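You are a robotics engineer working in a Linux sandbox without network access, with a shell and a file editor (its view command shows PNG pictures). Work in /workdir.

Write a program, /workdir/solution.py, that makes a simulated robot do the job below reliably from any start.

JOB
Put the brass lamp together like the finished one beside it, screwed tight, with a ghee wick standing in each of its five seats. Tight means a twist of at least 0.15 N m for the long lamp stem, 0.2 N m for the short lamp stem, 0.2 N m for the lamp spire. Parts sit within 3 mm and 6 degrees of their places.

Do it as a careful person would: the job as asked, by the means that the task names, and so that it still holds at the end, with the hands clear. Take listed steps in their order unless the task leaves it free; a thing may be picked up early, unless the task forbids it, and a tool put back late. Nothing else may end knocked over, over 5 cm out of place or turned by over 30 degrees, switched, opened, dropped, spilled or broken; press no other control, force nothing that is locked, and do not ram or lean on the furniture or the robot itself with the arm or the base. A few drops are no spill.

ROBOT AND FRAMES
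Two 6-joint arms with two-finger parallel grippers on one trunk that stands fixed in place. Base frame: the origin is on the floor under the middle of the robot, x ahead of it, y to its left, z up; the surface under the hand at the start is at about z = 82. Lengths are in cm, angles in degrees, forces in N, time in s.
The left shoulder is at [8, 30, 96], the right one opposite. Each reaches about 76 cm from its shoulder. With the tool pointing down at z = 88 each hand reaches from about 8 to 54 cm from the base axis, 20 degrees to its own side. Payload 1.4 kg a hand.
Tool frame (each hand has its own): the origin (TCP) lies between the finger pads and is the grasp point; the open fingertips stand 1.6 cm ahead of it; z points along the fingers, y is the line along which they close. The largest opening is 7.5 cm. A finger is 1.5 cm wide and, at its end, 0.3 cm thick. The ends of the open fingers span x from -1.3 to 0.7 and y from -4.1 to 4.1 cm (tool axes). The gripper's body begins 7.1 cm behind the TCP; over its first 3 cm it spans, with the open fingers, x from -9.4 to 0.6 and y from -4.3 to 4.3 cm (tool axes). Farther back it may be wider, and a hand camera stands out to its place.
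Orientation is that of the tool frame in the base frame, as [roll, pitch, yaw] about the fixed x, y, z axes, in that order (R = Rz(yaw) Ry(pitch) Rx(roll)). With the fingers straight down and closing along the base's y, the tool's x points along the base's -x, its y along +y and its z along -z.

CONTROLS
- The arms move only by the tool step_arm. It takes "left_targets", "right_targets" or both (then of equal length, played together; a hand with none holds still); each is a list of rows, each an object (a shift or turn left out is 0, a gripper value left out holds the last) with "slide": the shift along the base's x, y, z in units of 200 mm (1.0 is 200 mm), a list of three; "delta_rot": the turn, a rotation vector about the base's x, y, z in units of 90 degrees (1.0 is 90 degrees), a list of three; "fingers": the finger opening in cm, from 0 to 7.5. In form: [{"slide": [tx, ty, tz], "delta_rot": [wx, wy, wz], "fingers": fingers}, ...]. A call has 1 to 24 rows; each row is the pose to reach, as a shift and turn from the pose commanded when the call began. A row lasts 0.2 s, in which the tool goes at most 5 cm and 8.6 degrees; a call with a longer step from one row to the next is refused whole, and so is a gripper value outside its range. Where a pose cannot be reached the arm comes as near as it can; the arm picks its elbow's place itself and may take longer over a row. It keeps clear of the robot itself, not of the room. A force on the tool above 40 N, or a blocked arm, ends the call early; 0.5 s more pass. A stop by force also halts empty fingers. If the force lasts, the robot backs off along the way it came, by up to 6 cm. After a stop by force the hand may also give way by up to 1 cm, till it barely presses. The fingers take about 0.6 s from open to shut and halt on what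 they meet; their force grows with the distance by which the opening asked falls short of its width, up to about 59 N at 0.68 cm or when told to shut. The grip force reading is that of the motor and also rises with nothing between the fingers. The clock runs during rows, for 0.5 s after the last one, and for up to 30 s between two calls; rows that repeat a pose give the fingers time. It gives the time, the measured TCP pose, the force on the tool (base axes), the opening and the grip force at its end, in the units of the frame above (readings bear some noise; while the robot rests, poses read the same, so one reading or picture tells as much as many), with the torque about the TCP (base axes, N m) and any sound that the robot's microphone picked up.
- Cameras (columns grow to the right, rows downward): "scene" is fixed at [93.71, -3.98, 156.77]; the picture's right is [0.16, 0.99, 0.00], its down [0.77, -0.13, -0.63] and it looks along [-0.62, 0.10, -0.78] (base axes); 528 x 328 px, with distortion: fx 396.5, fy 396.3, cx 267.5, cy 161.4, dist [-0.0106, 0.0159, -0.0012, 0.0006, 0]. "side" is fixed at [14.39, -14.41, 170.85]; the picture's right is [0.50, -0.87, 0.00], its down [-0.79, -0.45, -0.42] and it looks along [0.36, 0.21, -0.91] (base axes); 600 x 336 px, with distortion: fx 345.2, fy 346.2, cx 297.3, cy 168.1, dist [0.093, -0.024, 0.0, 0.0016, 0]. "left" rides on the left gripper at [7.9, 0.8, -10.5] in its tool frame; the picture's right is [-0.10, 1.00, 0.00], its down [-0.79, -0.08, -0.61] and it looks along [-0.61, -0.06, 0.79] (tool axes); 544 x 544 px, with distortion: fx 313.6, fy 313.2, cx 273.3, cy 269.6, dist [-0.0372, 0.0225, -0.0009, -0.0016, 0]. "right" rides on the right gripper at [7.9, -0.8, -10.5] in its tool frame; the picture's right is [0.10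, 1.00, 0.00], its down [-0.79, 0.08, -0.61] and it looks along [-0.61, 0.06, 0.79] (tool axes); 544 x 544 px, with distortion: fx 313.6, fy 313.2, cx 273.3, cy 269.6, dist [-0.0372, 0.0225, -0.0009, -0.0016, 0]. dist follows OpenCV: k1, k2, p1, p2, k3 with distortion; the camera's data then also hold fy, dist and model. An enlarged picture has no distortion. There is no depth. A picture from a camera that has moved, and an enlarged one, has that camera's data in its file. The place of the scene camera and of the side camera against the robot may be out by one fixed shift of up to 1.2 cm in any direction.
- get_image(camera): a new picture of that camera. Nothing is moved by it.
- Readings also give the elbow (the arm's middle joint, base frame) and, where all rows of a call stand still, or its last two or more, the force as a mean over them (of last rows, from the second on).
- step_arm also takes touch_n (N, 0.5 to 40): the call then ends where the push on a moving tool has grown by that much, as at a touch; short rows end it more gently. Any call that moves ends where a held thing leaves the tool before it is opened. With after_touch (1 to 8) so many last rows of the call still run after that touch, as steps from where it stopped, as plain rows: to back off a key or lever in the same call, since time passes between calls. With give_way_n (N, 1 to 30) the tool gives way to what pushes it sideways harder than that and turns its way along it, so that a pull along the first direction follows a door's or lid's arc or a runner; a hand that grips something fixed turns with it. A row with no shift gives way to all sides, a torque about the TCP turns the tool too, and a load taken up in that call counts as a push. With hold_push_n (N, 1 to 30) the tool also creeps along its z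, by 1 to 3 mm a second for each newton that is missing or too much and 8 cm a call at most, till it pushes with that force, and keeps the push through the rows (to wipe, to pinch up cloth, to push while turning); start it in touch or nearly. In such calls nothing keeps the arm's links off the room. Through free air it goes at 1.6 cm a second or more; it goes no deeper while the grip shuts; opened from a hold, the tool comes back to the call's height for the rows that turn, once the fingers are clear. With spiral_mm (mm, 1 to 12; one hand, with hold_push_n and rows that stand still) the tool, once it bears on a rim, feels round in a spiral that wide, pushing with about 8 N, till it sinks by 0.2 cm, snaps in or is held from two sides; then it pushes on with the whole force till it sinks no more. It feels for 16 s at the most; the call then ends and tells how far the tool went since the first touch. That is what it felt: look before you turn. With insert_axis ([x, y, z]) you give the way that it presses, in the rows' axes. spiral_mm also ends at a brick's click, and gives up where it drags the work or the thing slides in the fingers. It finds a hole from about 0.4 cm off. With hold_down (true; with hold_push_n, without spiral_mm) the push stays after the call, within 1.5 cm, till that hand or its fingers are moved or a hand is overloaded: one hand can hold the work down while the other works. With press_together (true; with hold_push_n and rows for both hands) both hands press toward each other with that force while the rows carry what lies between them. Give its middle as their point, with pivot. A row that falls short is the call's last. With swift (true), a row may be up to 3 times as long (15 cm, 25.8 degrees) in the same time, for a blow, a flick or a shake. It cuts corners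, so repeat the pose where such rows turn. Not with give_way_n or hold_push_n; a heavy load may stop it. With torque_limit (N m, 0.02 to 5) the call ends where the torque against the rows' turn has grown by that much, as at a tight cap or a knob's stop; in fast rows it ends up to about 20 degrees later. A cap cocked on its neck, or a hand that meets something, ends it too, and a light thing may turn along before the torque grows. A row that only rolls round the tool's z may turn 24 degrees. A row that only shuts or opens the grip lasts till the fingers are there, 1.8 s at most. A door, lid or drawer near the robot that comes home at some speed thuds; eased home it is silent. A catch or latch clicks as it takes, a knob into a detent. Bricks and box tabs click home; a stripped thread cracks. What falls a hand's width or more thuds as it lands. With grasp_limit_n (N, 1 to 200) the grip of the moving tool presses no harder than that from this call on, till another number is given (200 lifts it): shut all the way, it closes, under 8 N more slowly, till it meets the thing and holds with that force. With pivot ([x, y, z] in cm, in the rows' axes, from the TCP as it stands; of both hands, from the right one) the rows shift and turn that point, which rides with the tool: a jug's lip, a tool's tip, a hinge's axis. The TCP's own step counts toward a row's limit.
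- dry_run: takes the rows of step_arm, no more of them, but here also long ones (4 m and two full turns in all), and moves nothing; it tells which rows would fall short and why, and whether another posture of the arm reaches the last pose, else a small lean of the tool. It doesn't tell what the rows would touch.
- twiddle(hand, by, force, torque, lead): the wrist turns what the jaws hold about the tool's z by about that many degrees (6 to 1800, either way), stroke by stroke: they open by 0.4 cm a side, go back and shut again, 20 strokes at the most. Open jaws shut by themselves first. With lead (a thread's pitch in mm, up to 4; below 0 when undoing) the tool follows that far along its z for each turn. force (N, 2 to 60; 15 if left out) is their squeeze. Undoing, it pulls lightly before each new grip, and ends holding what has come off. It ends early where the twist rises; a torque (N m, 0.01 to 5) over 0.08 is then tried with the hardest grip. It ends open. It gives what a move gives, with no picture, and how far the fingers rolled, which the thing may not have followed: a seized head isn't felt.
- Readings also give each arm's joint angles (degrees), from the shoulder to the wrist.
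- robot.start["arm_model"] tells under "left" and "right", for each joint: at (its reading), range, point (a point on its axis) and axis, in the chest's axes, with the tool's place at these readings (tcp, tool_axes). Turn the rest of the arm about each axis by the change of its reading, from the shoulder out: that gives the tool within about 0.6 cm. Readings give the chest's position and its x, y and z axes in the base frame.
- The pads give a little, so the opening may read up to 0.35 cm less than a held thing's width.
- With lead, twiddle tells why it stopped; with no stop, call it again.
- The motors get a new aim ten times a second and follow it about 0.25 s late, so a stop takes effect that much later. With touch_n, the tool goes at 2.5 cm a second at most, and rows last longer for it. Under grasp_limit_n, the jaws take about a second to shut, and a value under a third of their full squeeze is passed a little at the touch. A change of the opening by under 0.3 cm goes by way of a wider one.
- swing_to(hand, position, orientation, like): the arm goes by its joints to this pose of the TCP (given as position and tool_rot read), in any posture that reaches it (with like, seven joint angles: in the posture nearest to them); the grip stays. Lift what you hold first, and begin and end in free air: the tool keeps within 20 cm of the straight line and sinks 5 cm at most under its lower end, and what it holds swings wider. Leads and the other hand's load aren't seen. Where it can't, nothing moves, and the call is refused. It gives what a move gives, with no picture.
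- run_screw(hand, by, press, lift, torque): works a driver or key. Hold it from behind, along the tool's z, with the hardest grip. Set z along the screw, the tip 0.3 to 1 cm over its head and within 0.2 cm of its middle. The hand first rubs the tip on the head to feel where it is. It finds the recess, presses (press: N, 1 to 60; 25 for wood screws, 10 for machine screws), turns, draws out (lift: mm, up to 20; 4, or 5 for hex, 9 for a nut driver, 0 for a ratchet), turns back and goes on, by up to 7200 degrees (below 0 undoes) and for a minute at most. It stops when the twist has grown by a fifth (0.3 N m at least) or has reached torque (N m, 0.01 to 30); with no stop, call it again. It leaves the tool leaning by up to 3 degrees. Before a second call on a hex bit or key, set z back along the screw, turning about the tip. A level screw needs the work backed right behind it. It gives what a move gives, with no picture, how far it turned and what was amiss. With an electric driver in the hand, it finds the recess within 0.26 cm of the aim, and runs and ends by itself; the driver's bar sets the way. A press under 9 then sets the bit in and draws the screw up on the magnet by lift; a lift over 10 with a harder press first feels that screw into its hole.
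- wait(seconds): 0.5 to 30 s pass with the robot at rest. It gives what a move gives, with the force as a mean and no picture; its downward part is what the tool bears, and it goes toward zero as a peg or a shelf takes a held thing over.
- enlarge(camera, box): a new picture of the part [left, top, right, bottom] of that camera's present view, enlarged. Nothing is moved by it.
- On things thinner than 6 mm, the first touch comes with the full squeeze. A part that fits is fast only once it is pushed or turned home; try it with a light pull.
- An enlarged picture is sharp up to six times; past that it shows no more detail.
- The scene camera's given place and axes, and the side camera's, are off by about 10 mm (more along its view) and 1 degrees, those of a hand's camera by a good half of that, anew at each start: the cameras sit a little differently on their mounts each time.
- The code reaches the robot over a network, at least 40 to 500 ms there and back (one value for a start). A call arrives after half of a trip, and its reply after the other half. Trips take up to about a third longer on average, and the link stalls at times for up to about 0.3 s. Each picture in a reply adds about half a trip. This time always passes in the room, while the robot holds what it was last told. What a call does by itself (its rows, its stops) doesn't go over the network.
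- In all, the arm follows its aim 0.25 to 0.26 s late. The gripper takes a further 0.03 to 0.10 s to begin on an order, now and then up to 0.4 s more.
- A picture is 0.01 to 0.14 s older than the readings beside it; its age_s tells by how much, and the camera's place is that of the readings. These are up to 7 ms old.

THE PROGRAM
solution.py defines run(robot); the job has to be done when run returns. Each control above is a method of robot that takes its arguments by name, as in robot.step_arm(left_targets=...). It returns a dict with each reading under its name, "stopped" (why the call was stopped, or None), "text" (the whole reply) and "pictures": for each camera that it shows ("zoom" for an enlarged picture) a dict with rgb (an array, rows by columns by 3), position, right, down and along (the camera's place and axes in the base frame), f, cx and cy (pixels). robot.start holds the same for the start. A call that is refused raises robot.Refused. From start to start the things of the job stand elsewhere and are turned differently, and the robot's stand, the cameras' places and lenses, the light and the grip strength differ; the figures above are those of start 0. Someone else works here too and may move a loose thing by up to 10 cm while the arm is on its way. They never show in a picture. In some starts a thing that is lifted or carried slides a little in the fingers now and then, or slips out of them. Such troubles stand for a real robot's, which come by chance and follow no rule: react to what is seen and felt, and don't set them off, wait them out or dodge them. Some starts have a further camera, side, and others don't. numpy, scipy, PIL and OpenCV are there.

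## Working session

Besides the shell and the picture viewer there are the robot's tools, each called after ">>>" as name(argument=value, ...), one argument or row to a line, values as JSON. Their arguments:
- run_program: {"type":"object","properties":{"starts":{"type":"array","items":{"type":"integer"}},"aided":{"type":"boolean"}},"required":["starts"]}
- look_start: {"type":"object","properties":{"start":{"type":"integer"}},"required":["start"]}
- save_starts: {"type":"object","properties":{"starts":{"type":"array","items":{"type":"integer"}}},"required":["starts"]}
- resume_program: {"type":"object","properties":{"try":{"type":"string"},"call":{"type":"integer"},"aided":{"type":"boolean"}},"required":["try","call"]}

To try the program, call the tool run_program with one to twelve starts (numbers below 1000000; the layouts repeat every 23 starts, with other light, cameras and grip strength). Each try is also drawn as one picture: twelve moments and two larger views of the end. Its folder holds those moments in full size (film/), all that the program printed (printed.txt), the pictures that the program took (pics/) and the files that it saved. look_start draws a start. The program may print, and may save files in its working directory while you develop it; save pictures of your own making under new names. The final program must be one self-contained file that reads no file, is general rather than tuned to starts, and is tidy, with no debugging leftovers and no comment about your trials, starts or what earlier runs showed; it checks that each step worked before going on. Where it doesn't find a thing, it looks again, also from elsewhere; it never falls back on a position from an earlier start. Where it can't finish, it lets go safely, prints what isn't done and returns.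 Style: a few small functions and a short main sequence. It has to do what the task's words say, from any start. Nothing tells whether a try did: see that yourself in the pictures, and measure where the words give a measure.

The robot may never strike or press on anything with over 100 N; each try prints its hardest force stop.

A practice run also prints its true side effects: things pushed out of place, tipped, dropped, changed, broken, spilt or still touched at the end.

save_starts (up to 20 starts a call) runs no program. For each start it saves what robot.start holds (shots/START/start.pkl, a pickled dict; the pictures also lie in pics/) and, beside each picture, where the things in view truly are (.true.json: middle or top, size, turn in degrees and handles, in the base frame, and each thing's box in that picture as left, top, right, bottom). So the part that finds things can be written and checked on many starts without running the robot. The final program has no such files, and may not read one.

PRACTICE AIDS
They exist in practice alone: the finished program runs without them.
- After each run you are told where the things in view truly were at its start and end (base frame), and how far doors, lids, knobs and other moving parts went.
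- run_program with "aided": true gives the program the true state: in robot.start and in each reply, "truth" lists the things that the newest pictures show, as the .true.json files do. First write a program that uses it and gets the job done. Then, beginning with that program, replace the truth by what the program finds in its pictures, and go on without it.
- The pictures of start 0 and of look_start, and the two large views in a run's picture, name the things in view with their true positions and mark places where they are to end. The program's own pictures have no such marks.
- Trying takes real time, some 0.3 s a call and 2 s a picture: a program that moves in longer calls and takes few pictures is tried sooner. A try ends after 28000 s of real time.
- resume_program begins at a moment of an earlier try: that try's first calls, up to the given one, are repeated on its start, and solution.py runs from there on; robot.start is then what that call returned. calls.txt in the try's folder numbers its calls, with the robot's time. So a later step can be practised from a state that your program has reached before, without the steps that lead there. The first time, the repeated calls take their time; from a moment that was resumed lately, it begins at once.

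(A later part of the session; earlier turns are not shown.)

```bash
cd /workdir/dev && cat src/g_plan.py src/i_main.py
```

```text
# ---------------------------------------------------------------- choosing grips and places

# A way to hold a thing: how freely (not at all below 0), the tool's heading and lean, and its lean against the thing.
Way = collections.namedtuple("Way", "ease heading lean slant")
Move = collections.namedtuple("Move", "ease arm thing take goal leave", defaults=[None] * 5)
EASY, STROKE_STEP, MOST_SKEW = 1.6, 7.5, 16


def grip_pose(thing, heading, lean):
    """The hand's pose to grip a thing; on one that leans or lies the fingers close nearly square to its axis."""
    point, depth = thing.at(thing.grip.height), thing.grip.depth
    if thing.lies:
        point[2], depth = max(point[2], thing.bottom + 1.2), 0.95
    if thing.leans:
        skew = (heading - bearing(thing.axis) + 90) % 180 - 90
        heading += np.clip(skew, -MOST_SKEW, MOST_SKEW) - skew
    return pose(point, tool_axes(heading, lean)) @ pose(-depth * UP)


def stand_off(T, share=1.0):
    return moved(T, share * (2.5 * UP - 3.5 * T[:3, 2]))


def approach(T):
    return [stand_off(T), stand_off(T, 2.2)]


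def opening(thing):
    return min(WIDE_OPEN, thing.grip.width + thing.grip.play)


def ease(room, poses, width, floor=0):
    """How freely the arm takes all these poses, by the joints' leeway and the gaps; not exact below floor."""
    joints = [room.arm.joints_for(T) for T in poses]
    least = min(EASY, *(leeway(q) / 8 for q in joints))
    for q in joints:
        if least > floor:
            gap, fingertips = room.gaps(q, width)
            least = min(least, gap - 0.4 if fingertips > 0.1 else -1)
    return least


def ways_to_hold(scene, arm, thing, leans=None, rise=2, *left_out):
    """The best way at each of these leans to grip the thing and lift it by rise."""
    room, ways = Room(scene, arm, thing, *left_out), []
    leans = range(-48 if thing.lies else 24, 60, 4) if leans is None else leans
    if thing.leans:
        choices = [(bearing(side * thing.axis) + np.array([0, -MOST_SKEW, MOST_SKEW]), side * thing.tilt) for side in (1, -1)]
    else:
        choices = [(arm.heading_to(thing.place) + np.array(sorted(range(-126, 127, 9), key=abs)), 0)]
    for lean, (headings, tilt) in itertools.product(leans, choices):
        best = Way(0, 0, 0, 0)
        for heading in headings:
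            cost = (0.04 if thing.leans else 0.003) * abs(heading - headings[0]) + 0.004 * abs(abs(lean) - 36)
            if EASY - cost > best.ease:
                T = grip_pose(thing, heading, lean)
                value = ease(room, [T, moved(T, rise * UP), *approach(T)], opening(thing), best.ease)
                best = max(best, Way(value * (1 - cost / EASY), heading, lean, lean + tilt))
        ways += [best] * bool(best.ease > 0)
    return ways


def best_move(scene, arm, thing, takes, goal, rise=2, tip=0):
    """The freest way from one of these grips to the goal, where the thing may be left tipped by tip degrees."""
    leans = [lean for lean in range(-52, 60, 4) if goal.lies or any(abs(lean - take.slant) <= tip for take in takes)]
    moves = [Move(2 / (1 / take.ease + 1 / leave.ease) * (1 - abs(take.slant - leave.slant) / 50), arm, thing, take, goal, leave)
             for leave in ways_to_hold(scene, arm, goal, leans, rise, thing)
             for take in takes if abs(take.slant - leave.slant) <= tip]
    return max([Move(0), *moves], key=lambda move: move.ease)


def elbow_room(scene, thing, spots, *left_out):
    """The gap that the thing would have to the others at each spot; below 0 where it can't stand."""
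    skin = inner(thing.T, thing.skin())
    radius, base = (norm(points[:, :2]).max() for points in (skin, skin[skin[:, 2] < 0.1]))
    others = np.vstack([other.skin()[:, :2] for other in scene.without(thing, *left_out)])
    brink = abs(scene.board_distance(spots)) - base - 0.7
    return np.where(brink > 0, cKDTree(others).query(spots[:, :2])[0] - radius, brink)


def free_spots(scene, thing, arms, reach):
    """Some spots with room for the thing, if possible within this reach of these arms."""
    spots = grid(scene.board.place[:2], (26, 44), 1.0)
    spots[:, 2] = scene.ground(spots)
    spots = spots[scene.zone.distance(spots) < -2]
    far = np.max([norm((spots - arm.shoulder[:3, 3])[:, :2]) for arm in arms], 0)
    gaps = elbow_room(scene, thing, spots)
    scores = np.minimum(gaps, 6) - 0.4 * np.maximum(far - reach, 0) - 0.03 * norm(spots - thing.place)
    spots, scores = spots[gaps > 1], scores[gaps > 1]
    return spots[peaks(scores, spots, 8, 4)]


def moves_aside(scene, thing):
    """Moves that stand the thing on a free spot; failing these, moves that lay it with its top toward the arm."""
    takes = {arm: ways for arm in scene.arms if (ways := ways_to_hold(scene, arm, thing))}
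    tip = thing.leans * (30 if thing.kind == "wick" else 10)
    moves = [best_move(scene, arm, thing, takes[arm], at_rest(thing, np.eye(3), spot), tip=tip)
             for arm in takes for spot in free_spots(scene, thing, (arm, scene.left), 50)]
    if thing.lies and not any(move.ease for move in moves):
        for arm, swing in itertools.product(takes, (120, -120)):
            for spot in free_spots(scene, thing, [arm], 42):
                goal = at_rest(thing, turn((arm.heading_to(spot) + swing) * UP) @ turn([0, thing.tilt, 0]), spot)
                moves.append(best_move(scene, arm, thing, takes[arm], goal, tip=42))
    return [move for move in moves if move.ease]


def handiness(scene, arm, thing, leans, *left_out):
    """How freely the arm could take the thing once the lamp stands complete."""
    future = copy.copy(scene)
    future.things = scene.without(*left_out) + [Thing("finished lamp", scene.lamp.T)]
    return max((way.ease for way in ways_to_hold(future, arm, thing, leans)), default=0)


def best_move_aside(scene, thing):
    def worth(move):
        after = handiness(scene, scene.left, move.goal, (40, 48), thing)
        return 2 / (1 / move.ease + 1 / (after + 0.3 * thing.leans)) if after or thing.leans else 0

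    return max([Move(0)] + [move._replace(ease=worth(move)) for move in moves_aside(scene, thing)], key=lambda move: move.ease)


def next_move(scene, thing, goal, rise):
    """The left arm's move that brings the thing to its goal, or else a move that prepares for that."""
    direct = best_move(scene, scene.left, thing, ways_to_hold(scene, scene.left, thing) * (not thing.leans), goal, rise)
    if direct.take and direct.take.ease > 0.45 * EASY:
        return direct
    aside = best_move_aside(scene, thing)
    return aside if 0.45 * aside.ease > (direct.take.ease if direct.take else 0) else direct


def clearing_move(scene, thing):
    """A move that takes away one of the loose things that keep the hands from this one."""
    near = sorted(scene.loose, key=lambda other: (other is not thing, norm(other.skin() - thing.at(thing.grip.height)).min()))[1:5]
    for count, other in enumerate(near, 1):
        if any(way.ease > 0.2 for arm in scene.arms for way in ways_to_hold(scene, arm, thing, None, 2, *near[:count])):
            return best_move_aside(scene, other)
    return Move(0)


def rolling_path(scene, thing):
    """The arm and the poses with which shut fingertips roll a lying thing nearer and into the open."""
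    middle, radius = thing.at(thing.grip.height), thing.grip.width / 2
    others, best = cKDTree(np.vstack([other.skin() for other in scene.without(thing)])), (0, None, None)

    def worth(shift):
        far = min(norm((middle + shift - arm.shoulder[:3, 3])[:2]) for arm in scene.arms)
        outside = scene.zone.distance((middle + shift)[None])[0]
        return others.query(thing.skin() + shift)[0].clip(0, 6).mean() - max(far, 55) - max(outside, -2)

    for arm, angle in itertools.product(scene.arms, (90, -90, 50, -50, 130, -130)):
        room, along = Room(scene, arm, thing), ring(1, 0, np.radians(bearing(thing.axis) + angle))
        gain = (worth(5 * along) - worth(ORIGIN) + 0.5) * np.sin(np.radians(angle)) ** 2
        starts = [(middle - (radius + 1.4) * along, gain), (middle + radius * (0.6 * UP - 0.7 * along), gain / 3)]
        for (start, value), swing, lean, spin in itertools.product(starts, range(-60, 61, 20), range(30, 61, 5), (0, 90, -90)):
            if (value := value * np.cos(np.radians(lean + abs(spin) / 9))) > best[0]:
                T = pose(start, tool_axes(arm.heading_to(start) + swing, lean) @ turn(spin * UP)) @ pose(-FINGER_OUTLINE[3])
                poses = [moved(T, ahead * along + rise * UP) for ahead, rise in ((0, 4), (0, 0), (4, 0), (8, 0), (7, 4))]
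                best = max(best, (value * np.tanh(2 * ease(room, poses, SHUT)), arm, poses), key=lambda path: path[0])
    if not best[1]:
        raise Trouble(f"the {thing.kind} lies out of reach")
    return best[1:]


def widest_sweep(scene, part):
    """The lean and the headings of the longest stroke that turns a part on the lamp, and the heading to come in by."""
    room, straight = Room(scene, scene.left, part, scene.lamp), scene.left.heading_to(part.place)
    best = 0, [], 0
    for lean in (40, 32, 48, 56, 64):
        poses = {heading: grip_pose(part, heading, lean) for heading in straight - np.arange(-8, 9) * STROKE_STEP}
        for is_free, run_of in itertools.groupby(poses, key=lambda heading: ease(room, [poses[heading]], opening(part)) > 1):
            sweep = list(run_of)
            if is_free and len(sweep) > len(best[1]) + 1:
                if entries := [heading for heading in sweep if ease(room, approach(poses[heading]), opening(part)) > 0.6]:
                    best = lean, sweep, around(entries, straight, 0)[0]
    if len(best[1]) < 5:
        raise Trouble(f"there is no room to turn the {part.kind}")
    return best


def sweep_poses(scene, part, lean, headings, shift=ORIGIN):
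    """The poses of a stroke that also shifts the lamp, through those headings that are still free where it now stands."""
    room, poses = Room(scene, scene.left, part, scene.lamp), [grip_pose(part, heading, lean) for heading in headings]
    poses = [T for T in poses if ease(room, [T], opening(part)) > 0.3]
    if len(poses) < 2:
        raise Trouble(f"there is no room to turn the {part.kind}")
    shifted = list(map(moved, poses, np.linspace(0, shift, len(poses))))
    return shifted if ease(room, shifted, opening(part)) > 0.2 else poses


def around(headings, middle, angle):
    """The part of a sweep, this angle wide, that lies nearest to the middle."""
    return sorted(sorted(headings, key=lambda heading: abs(heading - middle))[:2 + int(angle / STROKE_STEP - 0.5)], reverse=True)


def handiest_wick(scene):
    """A wick that is on the lamp already, or else the one that is easiest to take."""
    def worth(wick):
        arms = scene.arms if wick.lies or not ways_to_hold(scene, scene.left, wick, (32, 40)) else [scene.left]
        ways = [way for arm in arms for way in ways_to_hold(scene, arm, wick, (-40, -16, 8, 32) if wick.lies else (32, 40))]
        return wick.is_raised, max(ways, default=[0])[0] / len(arms)

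    return max(scene.any("wick"), key=worth)


def seat_angles(scene, turned=0):
    """The empty seats' angles round the lamp, from its side toward the left shoulder, after a clockwise turn."""
    near = scene.left.heading_to(scene.lamp.place) + turned - bearing(scene.lamp.T[:, 0])
    return np.array([(bearing(place) - near) % 360 - 180 for _, place in scene.to_do])


def homeward(scene):
    """A small shift that undoes the lamp's creeping and keeps it clear of the finished lamp and within easy reach."""
    most = 32 / np.ptp(scene.lamp.skin()[:, 2]).clip(12)
    spots = scene.lamp.place + np.vstack([ORIGIN, *(ring(r, 0, np.arange(0, 6.2, 0.4)) for r in (most / 2, most))])
    gaps = elbow_room(scene, Thing("foot", scene.lamp.T), spots, scene.lamp)
    apart, far = norm(spots - scene.any("finished lamp")[0].place), norm((spots - scene.left.shoulder[:3, 3])[:, :2])
    scores = 3 * np.minimum(gaps, 3) + 2 * np.minimum(apart, 21) - np.maximum(far, 50) - 0.8 * norm(spots - scene.home)
    return spots[scores.argmax()] - scene.lamp.place


# ---------------------------------------------------------------- the job

def free_hand(scene, arm):
    """Sets down what the hand still holds, opens it and draws it back; its load then counts as lost."""
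    load = arm.load
    if holds_load(arm):
        height = load.bottom - scene.ground(load.place)
        arm.glide(moved(arm.T, -min(height, 3) * UP), pace=0.2)
    if load or Room(scene, arm).gaps(arm.q)[0] < 2.5:
        let_go(arm)
        arm.glide(stand_off(arm.T, 2), pace=0.4)
    park(scene, arm)
    scene.things = scene.without(load)


def attempt(scene, action, *arguments):
    """Tells whether the action went through."""
    try:
        action(scene, *arguments)
    except (Trouble, scene.robot.Refused) as trouble:
        print("Trouble:", trouble)
        return False
    return True


def assemble(scene, shift):
    survey(scene, shift)
    if scene.lost:
        raise Trouble(f"the {scene.lost[0]} was not found")
    while scene.to_do:
        if scene.to_do[0][0] == "wick":
            set_wick(scene)
        else:
            mount(scene, *scene.to_do[0])


def run(robot):
    scene = Scene(robot)
    for shift in (0, 3, -3, 6, -6) * 3:
        attempt(scene, assemble, shift)
        for arm in scene.arms:
            if arm.has_moved and not attempt(scene, free_hand, arm):
                attempt(scene, free_hand, arm)
        if not scene.to_do:
            return print("The lamp is put together and its wicks are set.")
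    print("Not done:", ", ".join(kind for kind, _ in scene.to_do))
```

```bash
cd /workdir/dev && cat src/h_work.py
```

```text
# ---------------------------------------------------------------- handling the parts

IN_HAND = spread(0.3, 3, spin=2)
NEAR = spread(0, 0, 0.1)
TIGHT = {"long stem": 0.15, "short stem": 0.2, "spire": 0.2}  # N m
IDLE_TWIST = 0.13  # N m that the joints' friction adds to the reading
PUSH = 12.5  # N down on the lamp, so that the friction under its foot bears that twist


def reach_for(scene, arm, thing, heading, lean):
    """Brings the open fingers round the thing, looking at it on the way."""
    park(scene, scene.other(arm))
    travel(scene, arm, stand_off(grip_pose(thing, heading, lean), 2.2), opening(thing))
    planned, is_in_dish = thing.at(thing.grip.height), thing.kind == "wick" and thing.is_raised
    for share in (1, 0.25, 0):
        look(scene, arm, {thing: slack(thing, 0.3) + NEAR * (thing is not scene.lamp)}, planned if is_in_dish else None)
        if norm(thing.at(thing.grip.height) - planned) > 1:
            raise Trouble(f"the {thing.kind} has moved")
        arm.glide(stand_off(grip_pose(thing, heading, lean), share), pace=0.6)
    arm.settle(grip_pose(thing, heading, lean))


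def holds_load(arm):
    if arm.load:
        arm.send([arm.aim] * 3, SHUT)
    return arm.load and arm.squeeze > 2


def grip(arm, thing):
    arm.send([(arm.aim + arm.q) / 2])
    arm.send([arm.aim] * 3, 0 if thing.lies else SHUT, grasp_limit_n=thing.grip.squeeze)
    if abs(arm.width - thing.grip.width) > 0.5 or arm.squeeze < 2:
        raise Trouble(f"the fingers did not close on the {thing.kind}")


def pick_up(scene, arm, thing, way):
    reach_for(scene, arm, thing, way.heading, way.lean)
    grip(arm, thing)
    held, width = thing.placed(inverse(arm.T) @ thing.T), arm.width
    point = held.at(thing.grip.height)
    arm.load, arm.lift = thing, thing.grip.weight
    arm.hold = moved(held.T, (0, -point[1], 0), turn_between(held.axis, held.axis * (1, 0, 1)), point)
    arm.glide(moved(arm.T, 2 * UP), pace=0.3)
    if arm.width < width - 0.5 or arm.squeeze < 2:
        raise Trouble(f"the {thing.kind} slipped")


def let_go(arm):
    arm.relax()
    play, arm.load = arm.load.grip.play if arm.load else 2, None
    arm.send([], arm.width + play)


def resting_pose(scene, arm, goal, T):
    """The hand's pose near T that rests its load on the goal's spot, turned like the goal as far as there is room."""
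    room, by = Room(scene, arm, goal), turn_between((T @ arm.hold)[:3, 2], goal.axis)
    for share in (1, 0.75, 0.5, 0.25, 0):
        held = arm.load.placed(moved(T, by=share * by) @ arm.hold)
        x, y, _ = goal.at(1) - held.at(1)
        resting = moved(T, (x, y, goal.bottom - held.bottom), share * by)
        if ease(room, [resting], arm.width) > 0.2:
            break
    return resting


def put_down(scene, arm, goal, way):
    """Lowers the load till it bears on the counter, and leaves it there."""
    thing, T = arm.load, grip_pose(goal, way.heading, way.lean)
    travel(scene, arm, moved(resting_pose(scene, arm, goal, T), 2 * UP))
    for height in (0.7, -0.15):
        look(scene, arm, {thing: IN_HAND})
        arm.glide(moved(resting_pose(scene, arm, goal, T), height * UP), pace=0.2)
    let_go(arm)
    thing.T = moved(thing.T, by=turn_between(thing.axis, goal.axis))
    thing.T[2, 3] += goal.bottom - thing.bottom
    arm.glide(stand_off(arm.T, 2.2), pace=0.4)
    look(scene, arm, {thing: slack(thing, 0.4)})


def carried_to(arm, T, point):
    """The hand's pose nearest to T that has its load upright on this point."""
    held = arm.load.placed(T @ arm.hold)
    return moved(T, point - held.place, turn_between(held.axis, UP), held.place)


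def lower_in(scene, place, mouth):
    """Lines the left hand's load up over a place on the lamp, whose stud or rim begins mouth above it, and lowers it."""
    arm, thing, lamp = scene.left, scene.left.load, scene.lamp
    reach = outer(lamp.T, place + mouth * UP) - arm.shoulder[:3, 3]
    slant = -reach * [1, 1, 0] * reach[2] / dot(reach[:2], reach[:2])

    def way_in(height):
        return outer(lamp.T, place) + height * UP + max(height - mouth + 0.1, 0) * slant

    for _ in range(16):
        look(scene, arm, {thing: IN_HAND, lamp: slack(lamp, 0.3)}, way_in(mouth))
        height = thing.place[2] - way_in(0)[2]
        aside = norm(thing.place - way_in(height))
        if thing.leans:
            break
        if aside < 0.25 and height < 0.2:
            return
        if aside < 0.25 and height < mouth - 0.25:
            arm.glide(carried_to(arm, arm.T, way_in(-0.15)), pace=0.2)
        elif aside < 0.09 and thing.tilt < 2 and mouth + 0.1 < height < mouth + 0.7:
            arm.dip(height - max(mouth - 0.7, -0.2))
        else:
            if height < mouth + 0.1:
                arm.dip(height - mouth - 0.5)
            arm.settle(carried_to(arm, arm.T, way_in(mouth + 0.4)), (0.05, 0.05, 0.2), arm.hold[:3, 3])
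    raise Trouble(f"the {thing.kind} did not go into its place")


def fit_on(scene, place, mouth, way):
    """Leaves the left hand's load in a place on the lamp, or else lifts it clear again."""
    arm = scene.left
    above = carried_to(arm, pose(axes=tool_axes(way.heading, way.lean)), outer(scene.lamp.T, place + (mouth + 1.8) * UP))
    travel(scene, arm, above)
    try:
        lower_in(scene, place, mouth)
    except Trouble:
        arm.glide(moved(arm.T, ((above - arm.T)[2, 3] + 1) * UP), pace=0.3)
        raise
    let_go(arm)
    arm.glide(stand_off(arm.T, 2), pace=0.5)


def carry_out(scene, move, finish=None):
    """Makes the move; if it can't be finished, puts the thing back."""
    origin = move.thing.placed(move.thing.T)
    pick_up(scene, move.arm, move.thing, move.take)
    try:
        (finish or functools.partial(put_down, scene, move.arm, move.goal))(move.leave)
    except Trouble:
        if holds_load(move.arm):
            put_down(scene, move.arm, origin, move.take)
        raise


def roll(scene, thing):
    arm, (above, *poses) = rolling_path(scene, thing)
    park(scene, scene.other(arm))
    travel(scene, arm, above, SHUT)
    look(scene, arm, {})
    arm.settle(above, 0.3)
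    for T in poses:
        arm.glide(T, pace=0.12)


def bring(scene, thing, place, mouth):
    """Puts a thing in a place on the lamp, first freeing it, standing it up or passing it nearer if need be."""
    for _ in range(7):
        goal = thing.placed(scene.lamp.T @ pose(place))
        move = next_move(scene, thing, goal, mouth + 1.8)
        if move.goal is goal:
            return carry_out(scene, move, functools.partial(fit_on, scene, place, mouth))
        if not move.ease and not (move := clearing_move(scene, thing)).ease:
            break
        carry_out(scene, move)
    if thing.lies and not thing.is_raised:
        roll(scene, thing)
    raise Trouble(f"the {thing.kind} could not be gripped where it was")


def stroke(scene, part, lean, headings, push, shift=ORIGIN):
    """Turns a part on the lamp clockwise through the headings; gives the twist that this took at the end."""
    arm, lamp = scene.left, scene.lamp
    arm.glide(sweep_poses(scene, part, lean, headings)[0])
    look(scene, arm, {part: spread(0.3, 1, 0.1), lamp: slack(lamp, 0.3)})
    first, *poses = sweep_poses(scene, part, lean, headings, shift)
    arm.settle(first, 0.3)
    grip(arm, part)
    arm.lift, hold = -push, inner(arm.T, part.at(part.grip.height))
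    arm.follow([arm.q, *map(arm.joints_for, poses)], rest=3)
    twist, (x, y, _) = arm.moment[2], outer(arm.T, hold)
    let_go(arm)
    lamp.T, part.T = (pose((x, y, thing.place[2]), lamp.T[:3, :3]) for thing in (lamp, part))
    return twist


def back_out(arm, part, heading, lean):
    arm.glide(grip_pose(part, heading, lean))
    arm.glide(stand_off(arm.T, 2), pace=0.6)


def screw_tight(scene, part):
    """Screws the part down till two strokes in a row have taken the twist that is asked for."""
    (lean, headings, entry), tight = widest_sweep(scene, part), TIGHT[part.kind] + IDLE_TWIST
    reach_for(scene, scene.left, part, entry, lean)
    for count in range(int(2500 / STROKE_STEP / (len(headings) - 1))):
        if stroke(scene, part, lean, headings, PUSH if count else 3) > tight:
            twist = stroke(scene, part, lean, around(headings, entry, 45), PUSH, homeward(scene))
            if twist > tight and abs(part.place - scene.lamp.at(LEVEL[part.kind]))[2] < 0.2:
                return back_out(scene.left, part, entry, lean)
    raise Trouble(f"the {part.kind} did not come tight")


def join(scene, part, place):
    """Checks that the part sits in its place; from then on it is a piece of the lamp."""
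    if not part.is_round:
        scene.lamp.T = pose(scene.lamp.place, turn(bearing(part.T[:, 0]) * UP))
    scene.things.remove(part)
    scene.book((part.kind, place), True)
    check(scene, part.kind)
    if (part.kind, place) in scene.to_do:
        raise Trouble(f"the {part.kind} does not sit in its place")


def find_yaw(scene):
    """Finds how the lamp has turned: by the dish's spouts, then by the wicks."""
    lamp = scene.lamp
    views = look(scene, scene.left, {}, lamp.at(LEVEL["dish"]))
    for yaws in (range(-36, 36, 6), range(0, 360, 72)):
        trials = [lamp.placed(moved(lamp.T, by=yaw * UP)) for yaw in yaws]
        edges = [[view.edges(trial, scene.without(lamp)) for view in views] for trial in trials]
        scores = [np.concatenate([view.agreement(points[None], outward, rim, 4)[0]
                                  for view, (points, _, outward, rim) in zip(views, row) if len(points)]).mean() for row in edges]
        lamp.T = trials[np.argmax(scores)].T
        refine(views, [lamp], {lamp: slack(lamp, 0.3)}, (8, 5, 3), scene.things)


def turn_lamp(scene, angle):
    """Turns the whole lamp by its spire, clockwise so that it stays tight, as far as one stroke goes."""
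    lamp = scene.lamp
    lean, headings, entry = widest_sweep(scene, lamp)
    headings = around(headings, entry, angle)
    reach_for(scene, scene.left, lamp, entry, lean)
    stroke(scene, lamp, lean, headings, 0, homeward(scene))
    lamp.T = moved(lamp.T, by=(headings[-1] - headings[0]) * UP)
    back_out(scene.left, lamp, entry, lean)
    find_yaw(scene)


def make_room(scene, part):
    """Moves those other parts aside that could not be gripped any more once the lamp has grown."""
    for thing in scene.loose:
        if thing is not part and not any(handiness(scene, arm, thing, None, *scene.loose) > 0.6 for arm in scene.arms):
            if (move := best_move_aside(scene, thing)).ease:
                carry_out(scene, move)


def mount(scene, kind, place):
    part, lamp, rest = scene.any(kind)[0], scene.lamp, resting_place(kind, place)
    if norm(part.place - outer(lamp.T, rest)) > 1 or part.place[2] > lamp.at(rest[2] + 0.28)[2]:
        make_room(scene, part)
        bring(scene, part, rest, lamp.skin()[:, 2].max() - lamp.at(rest[2])[2])
    if kind in THREADED:
        screw_tight(scene, part)
    if not lamp.is_round:
        find_yaw(scene)
    join(scene, part, place)


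def set_wick(scene):
    """Sets a wick in a side seat; after the first, the lamp is turned to bring all the empty seats within reach."""
    wick = handiest_wick(scene)
    if wick.is_raised and not best_move_aside(scene, wick).ease:
        turn_lamp(scene, 75)
        raise Trouble("a wick that lies in the dish was out of reach")
    if wick.is_raised:
        carry_out(scene, best_move_aside(scene, wick))
    for _ in range(6):
        if len(scene.to_do) < 5 and abs(seat_angles(scene)).max() > 124:
            turn_lamp(scene, min(range(0, 360, 3), key=lambda turned: max(abs(seat_angles(scene, turned)).max(), 100)))
    _, place = scene.to_do[abs(seat_angles(scene) + 85).argmin()]
    bring(scene, wick, np.array(place), 0.3)
    join(scene, wick, place)
```

```bash
cd /workdir/dev && cat src/f_find.py
```

```text
# ---------------------------------------------------------------- finding things

# What is looked for, in this order, how much of its outline it must show, and whether it may rest askew.
STAGES = [(("finished lamp", "dish", "lamp", "collar"), 0.43), (THREADED, 0.5), (("wick",), 0.7),
          (LEVEL, 0.48, True), (("wick",), 0.48), (("wick",), 0.52, True)]


def grid(middle, half, step):
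    xs, ys = (np.arange(m - h, m + h, step) for m, h in zip(middle, np.broadcast_to(half, 2)))
    return np.stack(np.meshgrid(xs, ys, COUNTER), -1).reshape(-1, 3)


def at_rest(thing, axes, spot=ORIGIN):
    """The thing with these axes, resting with its middle over the spot."""
    skin = thing.placed(pose(axes=axes)).skin()
    return thing.placed(pose(spot - [*axes[:2, 2] * (skin @ axes[:, 2]).mean(), skin[:, 2].min()], axes))


def ways_to_rest(thing, tilt):
    if thing.kind == "board":
        yaws = range(-90, 90, 3)
    elif tilt:
        yaws = range(0, 360, 24 if thing.kind == "wick" else 12)
    else:
        yaws = [0] if thing.is_round else range(0, 360 if thing.kind == "lamp" else 72, 12)
    return [at_rest(thing, turn(yaw * UP) @ turn([0, tilt, 0])) for yaw in yaws]


def proposals(views, shapes, places, shown, count, blur=2.5):
    """Tries the shapes at all the places, in the views that show each place, and gives the best few."""
    found, cells, yellower = [], places[:, :2] // 12, bool((places[:, 2] < COUNTER + 2).all())
    for cell, shape in itertools.product(np.unique(cells, axis=0), shapes):
        some = (cells == cell).all(1)
        spots, middle, total = places[some], places[some].mean(0), 0
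        for view, sees in zip(views, shown[:, some]):
            if sees.any():
                points, outward = view.outline(shape.placed(pose(middle) @ shape.T))
                total = total + sees * view.agreement(points + (spots - middle)[:, None], outward, yellower, blur).mean(1)
        scores = total / (shown[:, some].sum(0) + 0.3)
        found += [(scores[i], spots[i], shape) for i in peaks(scores, spots, count)]
    best = peaks(np.array([row[0] for row in found]), np.array([row[1] for row in found]), count)
    return [shape.placed(pose(spot) @ shape.T) for _, spot, shape in (found[i] for i in best)]


def peaks(scores, places, count, apart=1.8):
    order, best = np.argsort(-scores), []
    while len(order) and len(best) < count:
        best.append(order[0])
        order = order[norm(places[order] - places[order[0]]) > apart]
    return best


def slack(thing, shift):
    """The spread of a resting thing's pose."""
    if thing.is_raised:
        return spread(shift, 5, 0.15, 8)
    return spread(shift, 5, 0.05, 8) if thing.tilt > 3 else spread(shift, 0, 0, 0 if thing.is_round else 4)


def adjust(scene, views, reaches=(6, 4, 3, 2, 2)):
    """Brings the cameras of these views and all known things into agreement."""
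    marks = scene.things + [scene.board]
    free = {thing: slack(thing, 0.5) for thing in marks} | {view.camera: spread(0.7, 0.7, spin=0.7) for view in views}
    refine(views, marks, free, reaches)


def find_board(scene, view):
    places = grid((50, 0), (24, 45), 0.8)
    yellowness = packed(cv2.blur(view.rgb @ [0.5, 0.5, -1], (99, 99)))
    places = places[view.shows(places) & (sample(yellowness, view.project(places)) > 25)]
    boards = proposals([view], ways_to_rest(scene.board, 0), places, np.ones((1, len(places))), 3, blur=5)
    boards += [Thing("board", moved(board.T, by=90 * UP)) for board in boards]
    for board in boards:
        search([view], [board], board, spread(0.8, 0.5, spin=1.5), blurs=(6, 4, 2))
    if not boards:
        raise Trouble("the board was not found")
    scene.board = max(boards, key=lambda board: evidence([view], board))
    level = pose([*scene.board.place[:2], COUNTER], turn(bearing(scene.board.T[:, 0]) * UP))
    view.camera.T, scene.board.T = level @ inverse(scene.board.T) @ view.camera.T, level


def overlaps(thing, others):
    skin = thing.skin()
    hull = Block(skin)
    return any((hull.distance(other.skin()) < -0.15).any() or np.median(Block(low).distance(skin)) < 0
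               for other in others for low in [other.skin()[other.skin()[:, 2] < other.place[2] + 10]]
               if norm(other.place - thing.place) < 20)


def golden_places(scene, views, places):
    """The places that look golden though no known thing is there, and which views show each."""
    golden = np.array([view.is_golden(places + UP) for view in views])
    gaps, _ = cKDTree(np.vstack([ORIGIN, *(thing.skin() for thing in scene.things)])).query(places + UP, distance_upper_bound=1)
    some = golden.any(0) & (gaps > 0.7)
    shown = np.array([view.shows(places[some] + 0.5 * UP, scene.things) for view in views])
    likely = (golden[:, some] & shown).sum(0) > 0.6 * shown.sum(0)
    return places[some][likely], shown[:, likely]


def find_kinds(scene, views, places, kinds, least, askew=False):
    """Adds the lost things of these kinds, the most telling outlines first."""
    found = []
    for kind in (kind for kind in scene.lost if kind in kinds):
        shape, likely = Thing(kind, pose(), PIECES.get(kind, lamp_pieces(scene.done))), golden_places(scene, views, places)
        for tilt in TILTS.get(kind, [0]):
            ways = [way for more in ((-14, 0, 14) if askew and tilt else [0]) for way in ways_to_rest(shape, tilt + more)]
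            found += proposals(views, ways, *likely, 9 if kind == "wick" else 3)
    for thing in found:
        error = spread(0.5, 8, spin=8) if askew else slack(thing, 0.3)
        search(views, [thing], thing, error, blurs=(4, 3) * askew + (2.5, 1.5), others=scene.things)
        refine(views, [thing], {thing: error}, (3, 2, 2), scene.things)
    while found := [thing for thing in found if thing.kind in scene.lost
                    and not overlaps(thing, scene.things) and match(views, thing, scene.things) > least]:
        found.sort(key=lambda thing: evidence(views, thing, scene.things))
        scene.things.append(found.pop())


def find_on_lamp(scene, views):
    """Adds the next part if it is lost and stands on the lamp, screwed down or not."""
    kind, place = scene.to_do[0]
    if kind in scene.lost and kind != "wick" and scene.all("lamp"):
        found = [Thing(kind, scene.lamp.T @ pose(place + rise * UP, shape.T[:3, :3]))
                 for rise in (0, 0.3, 0.6, 1) for shape in ways_to_rest(Thing(kind, pose()), 0)]
        for part in found:
            refine(views, [part], {part: slack(part, 0.1)}, others=scene.things)
        part = max(found, key=lambda part: evidence(views, part, scene.things))
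        scene.things += [part] * bool(match(views, part, scene.things) > 0.45)


def find_lost(scene, views, stages):
    places = grid((50, 10), (30, 56), 0.4)
    places[:, 2] = scene.ground(places)
    for stage in stages:
        find_on_lamp(scene, views)
        find_kinds(scene, views, places, *stage)
    adjust(scene, views)


def check(scene, kind):
    """Books each step with a part of this kind as done or not, by whether close pictures show the part in its place."""
    lamp, places = scene.lamp, [place for other, place in STEPS if other == kind]
    views = look(scene, scene.left, {lamp: slack(lamp, 0.3)}, lamp.at(places[0][2]))
    for place in places:
        part = Thing(kind, lamp.T @ pose(place))
        scene.book((kind, place), False)
        refine(views, [part], {part: spread(0.2, 3, 0.1)}, (5, 3, 2), scene.things)
        sits = norm(inner(lamp.T, part.place) - place) < 0.29 and part.tilt < 6
        scene.book((kind, place), sits and match(views, part, scene.things) > 0.45)
    return views


def search_dish(scene):
    """Looks into the dish from several sides for wicks, in their seats or not."""
    arm, lamp, views = scene.left, scene.lamp, []
    for heading in arm.heading_to(lamp.place) + np.array([35, -35, 0]):
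        poses = [pose(lamp.at(28) - ring(8, 0, np.radians(heading)), tool_axes(heading, lean)) for lean in (35, 45, 55)]
        if poses := [T for T in poses if leeway(arm.joints_for(T)) > 1 and min(Room(scene, arm).gaps(arm.joints_for(T))) > 2]:
            travel(scene, arm, poses[0])
            views += look(scene, arm, {})
    views, floor = views[:-1] + check(scene, "wick"), grid((0, 0), 5.8, 0.2) * [1, 1, 0]
    find_kinds(scene, views, floor[abs(norm(floor) - 3.9) < 1.9] + lamp.at(WICK_PLACES[0][2] + 0.1), ["wick"], 0.55)


def locate(scene, view, error):
    """Finds a camera's true pose from the known things in its picture; tells whether that worked."""
    marks, given = scene.things + [scene.board], view.camera.T
    search([view], marks, view.camera, error, blurs=(12, 8, 8, 6, 4, 3, 2), others=marks)
    refine([view], marks, {view.camera: spread(0.7, 1, spin=1)})
    found = np.concatenate([hits([view], mark, marks) for mark in marks])
    if found.sum() < 0.35 * len(found) + 30:
        view.camera.T = given
    return view.camera.T is not given


def fit_mount(arm, views):
    """Finds the hand camera's place on the gripper from where its pictures show the fingers."""
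    outlines = [(FINGER_OUTLINE + (0, arm.width / 2, 0)) * (1, side, 1) for side in (1, -1)]
    fingers = [Thing("fingers", np.eye(4), [(Wire(outline, ORIGIN, golden=False), ORIGIN) for outline in outlines])]
    views = [copy.copy(view) for view in views]
    for view in views:
        view.camera, view.links = arm.mount, []
    search(views, fingers, arm.mount, spread(0.4, 0.4, spin=0.4), blurs=(8, 6, 5, 4, 3, 2, 1.5))
    refine(views, fingers, {arm.mount: spread(0.2, 0.2, spin=0.2)}, reaches=(4, 3, 2, 2))


def look_around(scene, arm, overview, shift):
    """Pictures of the things from several poses of the hand; they also tell where hand and camera truly are."""
    middle, views, joints = np.mean([thing.place for thing in scene.things + [scene.board]], 0), [], []
    out = np.clip(norm((middle - arm.shoulder[:3, 3])[:2]) - 20, 26, 40) + shift
    for swing, distance, height, heading, lean in ((0, 26, 101, 0, 12), (25, 24, 102, 10, 20), (0, out, 98, 0, 42),
                                                   (-22, out - 2, 99, 45, 30), (14, out - 4, 100, -40, 28)):
        T = reach_pose(arm, arm.heading_to(middle) + arm.side * swing + shift, distance, height, arm.side * heading, lean)
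        if leeway(arm.joints_for(T)) > 1 and min(Room(scene, arm).gaps(arm.joints_for(T))) > 4:
            travel(scene, arm, T, WIDE_OPEN)
            if locate(scene, view := scene.hand_view(arm), spread(1.3, 3, spin=3)):
                views, joints = views + [view], joints + [arm.q]
                if len(views) == 2:
                    find_lost(scene, [overview, *views], STAGES[:1])
                arm.calibrate(joints, views)
    park(scene, arm)
    return joints, views


def drop_doubtful(scene, views, least):
    scene.things = [thing for thing in scene.things if (hits(views, thing, scene.things) - least).sum() >= 0]
    scene.things = [thing for thing in scene.things if scene.all("lamp") or not thing.is_raised]


def survey(scene, shift):
    """Looks for all the things from the scene camera and both hands, and calibrates the cameras and the arms on them."""
    overview = scene.mosaic()
    if not scene.things:
        find_board(scene, overview)
    else:
        adjust(scene, [overview], (10, 6, 4, 3, 2))
    drop_doubtful(scene, [overview], 0.4)
    find_lost(scene, [overview], [stage for stage in STAGES if len(stage) == 2])
    for arm in scene.arms:
        if not arm.has_moved:
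            leave_start(scene, arm)
        park(scene, arm)
    tours = {arm: look_around(scene, arm, overview, shift) for arm in scene.arms}
    views = [overview] + [view for _, seen in tours.values() for view in seen]
    adjust(scene, views)
    drop_doubtful(scene, views, 0.45)
    scene.things = scene.without(*(wick for wick in scene.all("wick") if wick.is_raised or match(views, wick, scene.things) < 0.75))
    find_lost(scene, views, STAGES[:4])
    for arm, (joints, seen) in tours.items():
        fit_mount(arm, seen)
        arm.calibrate(joints, seen)
    if len(scene.done) >= len(LEVEL):
        search_dish(scene)
    find_lost(scene, views, STAGES[4:])
    scene.home = scene.lamp.place.copy()
    places = np.vstack([scene.board.skin(), scene.any("finished lamp")[0].place, *(thing.place for thing in scene.things)])
    scene.zone = scene.zone or Block([(x, y, z) for x, y, _ in places for z in (0, 2 * COUNTER)])
    return views
```

```bash
cd /workdir/dev && cat src/c_vision.py; cat t29.py; cat ed.py
```

```text
# ---------------------------------------------------------------- fitting shapes to pictures

SEEN = 0.3  # share of its outline that a thing must show


class Camera:
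    def __init__(self, T):
        self.T = T


def given_pose(picture):
    axes = np.array([picture[key] for key in ("right", "down", "along")]).T
    return pose(picture["position"], Rotation.from_matrix(axes).as_matrix())


def packed(image):
    """The image in whole hundredths, which takes half the memory."""
    return np.rint(100 * image).astype(np.int16)


def sample(packed_image, pixels):
    rows = np.array_split(pixels.astype(np.float32).reshape(len(pixels), -1, 2), 1 + len(pixels) // 30000)
    values = np.concatenate([cv2.remap(packed_image, part, None, cv2.INTER_LINEAR) for part in rows])
    return values.reshape(pixels.shape[:-1] + packed_image.shape[2:]) * np.float32(0.01)


class View:
    """A picture without distortion, its camera, and the robot's links that may hide things in it."""

    def __init__(self, picture, camera, links=()):
        self.camera, self.links, self.rgb = camera, list(links), picture["rgb"]
        self.f, self.centre = picture["f"], np.array([picture["cx"], picture["cy"]])
        self.size, self.fields = np.array(self.rgb.shape[1::-1]), {}
        if "dist" in picture:
            lens, ideal = (np.array([[self.f, 0, self.centre[0]], [0, fy, self.centre[1]], [0, 0, 1]])
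                           for fy in (picture["fy"], self.f))
            grid = cv2.initUndistortRectifyMap(lens, np.array(picture["dist"], float), None, ideal,
                                               self.rgb.shape[1::-1], cv2.CV_32FC1)
            self.rgb = cv2.remap(self.rgb, *grid, cv2.INTER_CUBIC, borderMode=cv2.BORDER_REPLICATE)
        r, g, b = cv2.GaussianBlur(self.rgb.astype(np.float32), (0, 0), 0.9).transpose(2, 0, 1)
        yellow, red = (g - b) / (r + 25), (r - g) / (r + 25)
        self.gold = np.clip((yellow - np.maximum(0.8 * red, 0.08) + np.maximum(yellow - 0.3, 0) - 0.04) / 0.24, 0, 1)
        tone = np.dstack([0.2 * (r + g + b), 0.5 * (r + g) - b, r - g])
        self.slopes = [packed(cv2.Sobel(tone, -1, *order, scale=1 / 8)) for order in ((1, 0), (0, 1))]

    @property
    def eye(self):
        return self.camera.T[:3, 3]

    def project(self, points):
        p = inner(self.camera.T, points)
        return self.centre + self.f * p[..., :2] / np.maximum(p[..., 2:], 0.1)

    def shows(self, points, things=()):
        pixels = self.project(points)
        seen = ((pixels > 3) & (pixels < self.size - 4)).all(1)
        for thing in [*self.links, *things]:
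            if seen.any():
                seen[seen] = ~thing.hides(points[seen], self.eye)
        return seen

    def edges(self, thing, others=()):
        """The thing's edge points in sight; their outward directions in space and in pixels a cm."""
        points, across, rim = thing.edges(self.eye)
        seen = self.shows(points + 0.015 * across, {thing, *others})
        points, across = points[seen], across[seen]
        return points, across, (self.project(points + 0.01 * across) - self.project(points)) * 100, rim[seen]

    def outline(self, thing):
        """Some points of the thing's silhouette, in the picture or not, and their outward directions in it."""
        points, across, rim = thing.edges(self.eye)
        some = np.flatnonzero(rim)[::1 + rim.sum() // 150]
        some = some[~thing.hides(points[some] + 0.015 * across[some], self.eye)]
        return points[some], self.project(points[some] + 0.01 * across[some]) - self.project(points[some])

    def is_golden(self, points):
        return sample(packed(cv2.dilate(self.gold, np.ones((9, 9)))), self.project(points)) > 0.5

    def field(self, blur):
        """Blurred maps of the edges' direction and of the way in which the picture turns golden."""
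        if blur not in self.fields:
            self.fields = dict(list(self.fields.items())[-1:])
            gx, gy = (slope * np.float32(0.01) for slope in self.slopes)
            xx, yy, xy = dot(gx, gx), dot(gy, gy), dot(gx, gy)
            lines = cv2.GaussianBlur(np.dstack([xx - yy, 2 * xy]) / (xx + yy + 9)[..., None], (0, 0), blur)
            rise = np.dstack(np.gradient(cv2.GaussianBlur(self.gold, (0, 0), blur))[::-1]) * blur * 2.5
            self.fields[blur] = packed(np.dstack([lines, rise / np.sqrt(dot(rise, rise) + 0.15)[..., None]]))
        return self.fields[blur]

    def agreement(self, points, outward, rim, blur):
        """How well each of many placings of the same edge points suits the picture, point by point."""
        x, y = unit(outward).T
        return dot(sample(self.field(blur), self.project(points)), np.c_[x * x - y * y, 2 * x * y, -x * rim, -y * rim])

    def offsets(self, points, outward, rim, reach):
        """Pixels from each edge point to the best edge within reach, and how clear that edge is."""
        steps, across = np.arange(-reach - 1, reach + 2), unit(outward)[:, None, None]
        along = across[..., ::-1] * [1, -1]
        grid = self.project(points)[:, None, None] + steps[:, None, None] * across + np.c_[[-1.5, 0, 1.5]] * along
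        slope = np.stack([sample(s, grid).mean(2) for s in self.slopes], -1)
        crossing = dot(slope, across)
        strength = norm(crossing)
        value = np.maximum(strength - norm(dot(slope, along)) - 0.5 * rim[:, None] * crossing[..., 1], 0)
        peak = (strength[:, 1:-1] >= strength[:, :-2]) & (strength[:, 1:-1] > strength[:, 2:])
        score = peak * (value / (value + 6) * np.exp(-0.5 * (steps / reach) ** 2))[:, 1:-1]
        rows, best = np.arange(len(points)), score.argmax(1)
        a, b, c = (strength[rows, best + k] for k in range(3))
        return steps[best + 1] + np.clip(0.5 * (a - c) / np.minimum(a - 2 * b + c, -1e-6), -0.5, 0.5), score[rows, best]


def search(views, things, mover, spread, blurs=(8, 8, 6, 4, 3, 2), others=()):
    """Coarse fit: moves a thing or a camera, within spread (shift, turn), to where the outlines agree best."""
    rng, spread = np.random.default_rng(0), np.array(spread, float)
    start, best, cover = mover.T, np.zeros(6), np.eye(6)
    yellower = not (mover in things and mover.kind == "wick" and mover.is_raised)
    for blur in blurs:
        trials = np.vstack([best, rng.multivariate_normal(best, cover, 1200)])
        poses = np.tile(start, (len(trials), 1, 1))
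        poses[:, :3, :3] = turn((trials * spread)[:, 3:]) @ start[:3, :3]
        poses[:, :3, 3] += (trials * spread)[:, :3]
        change = poses @ inverse(mover.T) if mover in things else mover.T @ np.linalg.inv(poses)
        scores = [np.zeros((len(trials), 1))]
        for view in views:
            points, _, outward, rim = joined([view.edges(thing, others) for thing in things])
            some = rng.permutation(np.flatnonzero(rim | ~rim.any()))[:300]
            if len(some):
                placed = points[some] @ change[:, :3, :3].transpose(0, 2, 1) + change[:, None, :3, 3]
                scores.append(view.agreement(placed, outward[some], rim[some] & yellower, blur))
        top = trials[np.argsort(0.002 * dot(trials, trials) - np.hstack(scores).mean(1))[:30]]
        best, cover = top[:5].mean(0), 1.2 * np.cov(top.T) + 4e-4 * np.eye(6)
        mover.T = moved(start, *np.split(best * spread, 2))


def refine(views, things, free, reaches=(6, 4, 3, 2, 2), others=(), expected=()):
    """Fine fit of all in free, a dict from thing or camera to its spread about its expected or present pose."""
    spread = np.maximum(np.concatenate(list(free.values())), 1e-4)
    total = np.ravel([difference(mover.T, dict(expected).get(mover, mover.T)) for mover in free])
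    for reach in reaches:
        normal, pull = np.diag(spread ** -2.0), -total / spread ** 2
        for view, thing in itertools.product(views, things):
            if thing not in free and view.camera not in free:
                continue
            points, across, outward, rim = view.edges(thing, [*things, *others])
            if len(points) < 8:
                continue
            off, clear = view.offsets(points, outward, rim, reach)
            weight = clear / (1 + (off / (0.35 * reach)) ** 2) * np.where(rim, 1, 0.5) / reach ** 2
            slope = np.hstack([((mover is thing) - (mover is view.camera)) * norm(outward)[:, None]
                               * np.c_[across, np.radians(np.cross(points - mover.T[:3, 3], across))] for mover in free])
            normal += slope.T @ (slope * weight[:, None])
            pull += slope.T @ (off * weight)
        step = np.linalg.solve(normal, pull)
        total += step
        for mover, change in zip(free, step.reshape(-1, 2, 3)):
            mover.T = moved(mover.T, *change)


def hits(views, thing, others=()):
    """For each point of the thing's outline that is in sight, whether it lies on an edge."""
    found = [np.zeros(0, bool)]
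    for view in views:
        points, _, outward, rim = view.edges(thing, others)
        if rim.any():
            off, clear = view.offsets(points[rim], outward[rim], rim[rim], 4)
            found.append((clear > 0.25) & (abs(off) < 0.9 + 0.035 * norm(outward[rim])))
    return np.concatenate(found)


def match(views, thing, others=()):
    found = hits(views, thing, others)
    return found.sum() / max(len(found), 25)


def evidence(views, thing, others=()):
    """How strongly the pictures speak for the thing; standing upright is taken to be likelier."""
    return (hits(views, thing, others) - (0.5 if thing.lies else 0.4)).sum()


def fit(views, things, mover, error, others):
    """Fits a thing or a camera from where it is expected and, unless that suits well, from ever wider searches."""
    start, results = mover.T, []
    for blurs, widening, enough in (((), 1, 0.72), ((8, 6, 4, 3, 2), 1, 0.72), ((4, 3, 2), 1, 0.45), ((14, 10, 8, 6, 4, 3, 2), 3, 0)):
        mover.T = start
        search(views, things, mover, widening * error, blurs, others)
        refine(views, things, {mover: error}, (6, 4, 3, 2), others)
        found = np.concatenate([hits(views, thing, others) for thing in things])
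        results.append(((found - 0.3).sum(), found.sum() / max(len(found), 1), mover.T))
        _, share, mover.T = max(results, key=lambda result: result[0])
        if share >= enough:
            break


def spread(shift, tilt, lift=None, spin=0):
    return np.array([shift, shift, shift if lift is None else lift, tilt, tilt, spin], float)
import sys,re; sys.path.insert(0,'/workdir')
from solution import *
import t8
out=pickle.load(open('/workdir/runs/024_start1/body.pkl','rb'))
C=collections.Counter(re.sub(r'[0-9.]+','#',t)[:200] for q,t in out)
for t,c in C.most_common(6): print(c,t)
st=pickle.load(open('/workdir/shots/3/start.pkl','rb')); V=[View(st['pictures'][c],Camera(given_pose(st['pictures'][c]))) for c in('scene','side')]
for n,a,b in(('front left',(554,157),(253,858)),('mast',(304,183),(290,1161))):
    print(n,least_squares(lambda p:np.r_[V[0].project(p)*1.8-a,V[1].project(p)*1.8-b+(0,605)],[0,0,85]).x)
a=t8.world(1).left
bad=[(q,t) for q,t in out if 'body' in t]
extra=[np.array([-27.3,-39.5,141,41.9,2.8,-1.2]),np.array([-35.5,-43.4,139.7,46,-3,4.8]),np.array([-21.8,-44.9,137.9,49.7,1,0]),np.array([-84.4,17.6,122.6,38.1,35,-86.3]),np.array([-84.4,17.6,122.6,38.1,-35,86.3])]
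for q,t in [(q,'') for q in extra]+bad[:40]:
    L=a.links(q); print(q.round(0),'cam',outer(a.pose_at(q),a.mount.T[:3,3]).round(0),'minx',[round(l.skin()[:,0].min()) for l in L],re.findall(r'row \d|short by [0-9.]+',t)[:3])
def sub(f,a,b):
    import glob
    f=f if '.' in f else glob.glob(f'/workdir/dev/src/{f}_*.py')[0]
    s=open(f).read(); assert s.count(a)==1,(f,a,s.count(a)); open(f,'w').write(s.replace(a,b))
def put(f,name,new):
    """replace top-level def/class name by new text"""
    import glob,re
    f=f if '.' in f else glob.glob(f'/workdir/dev/src/{f}_*.py')[0]
    s=open(f).read(); m=re.search(r'^(def|class) '+name+r'\b.*?(?=\n\n\n|\n*\Z)',s,re.S|re.M); assert m,name
    open(f,'w').write(s[:m.start()]+new.strip('\n')+s[m.end():] if new else s[:m.start()]+s[m.end():].lstrip('\n'))
```

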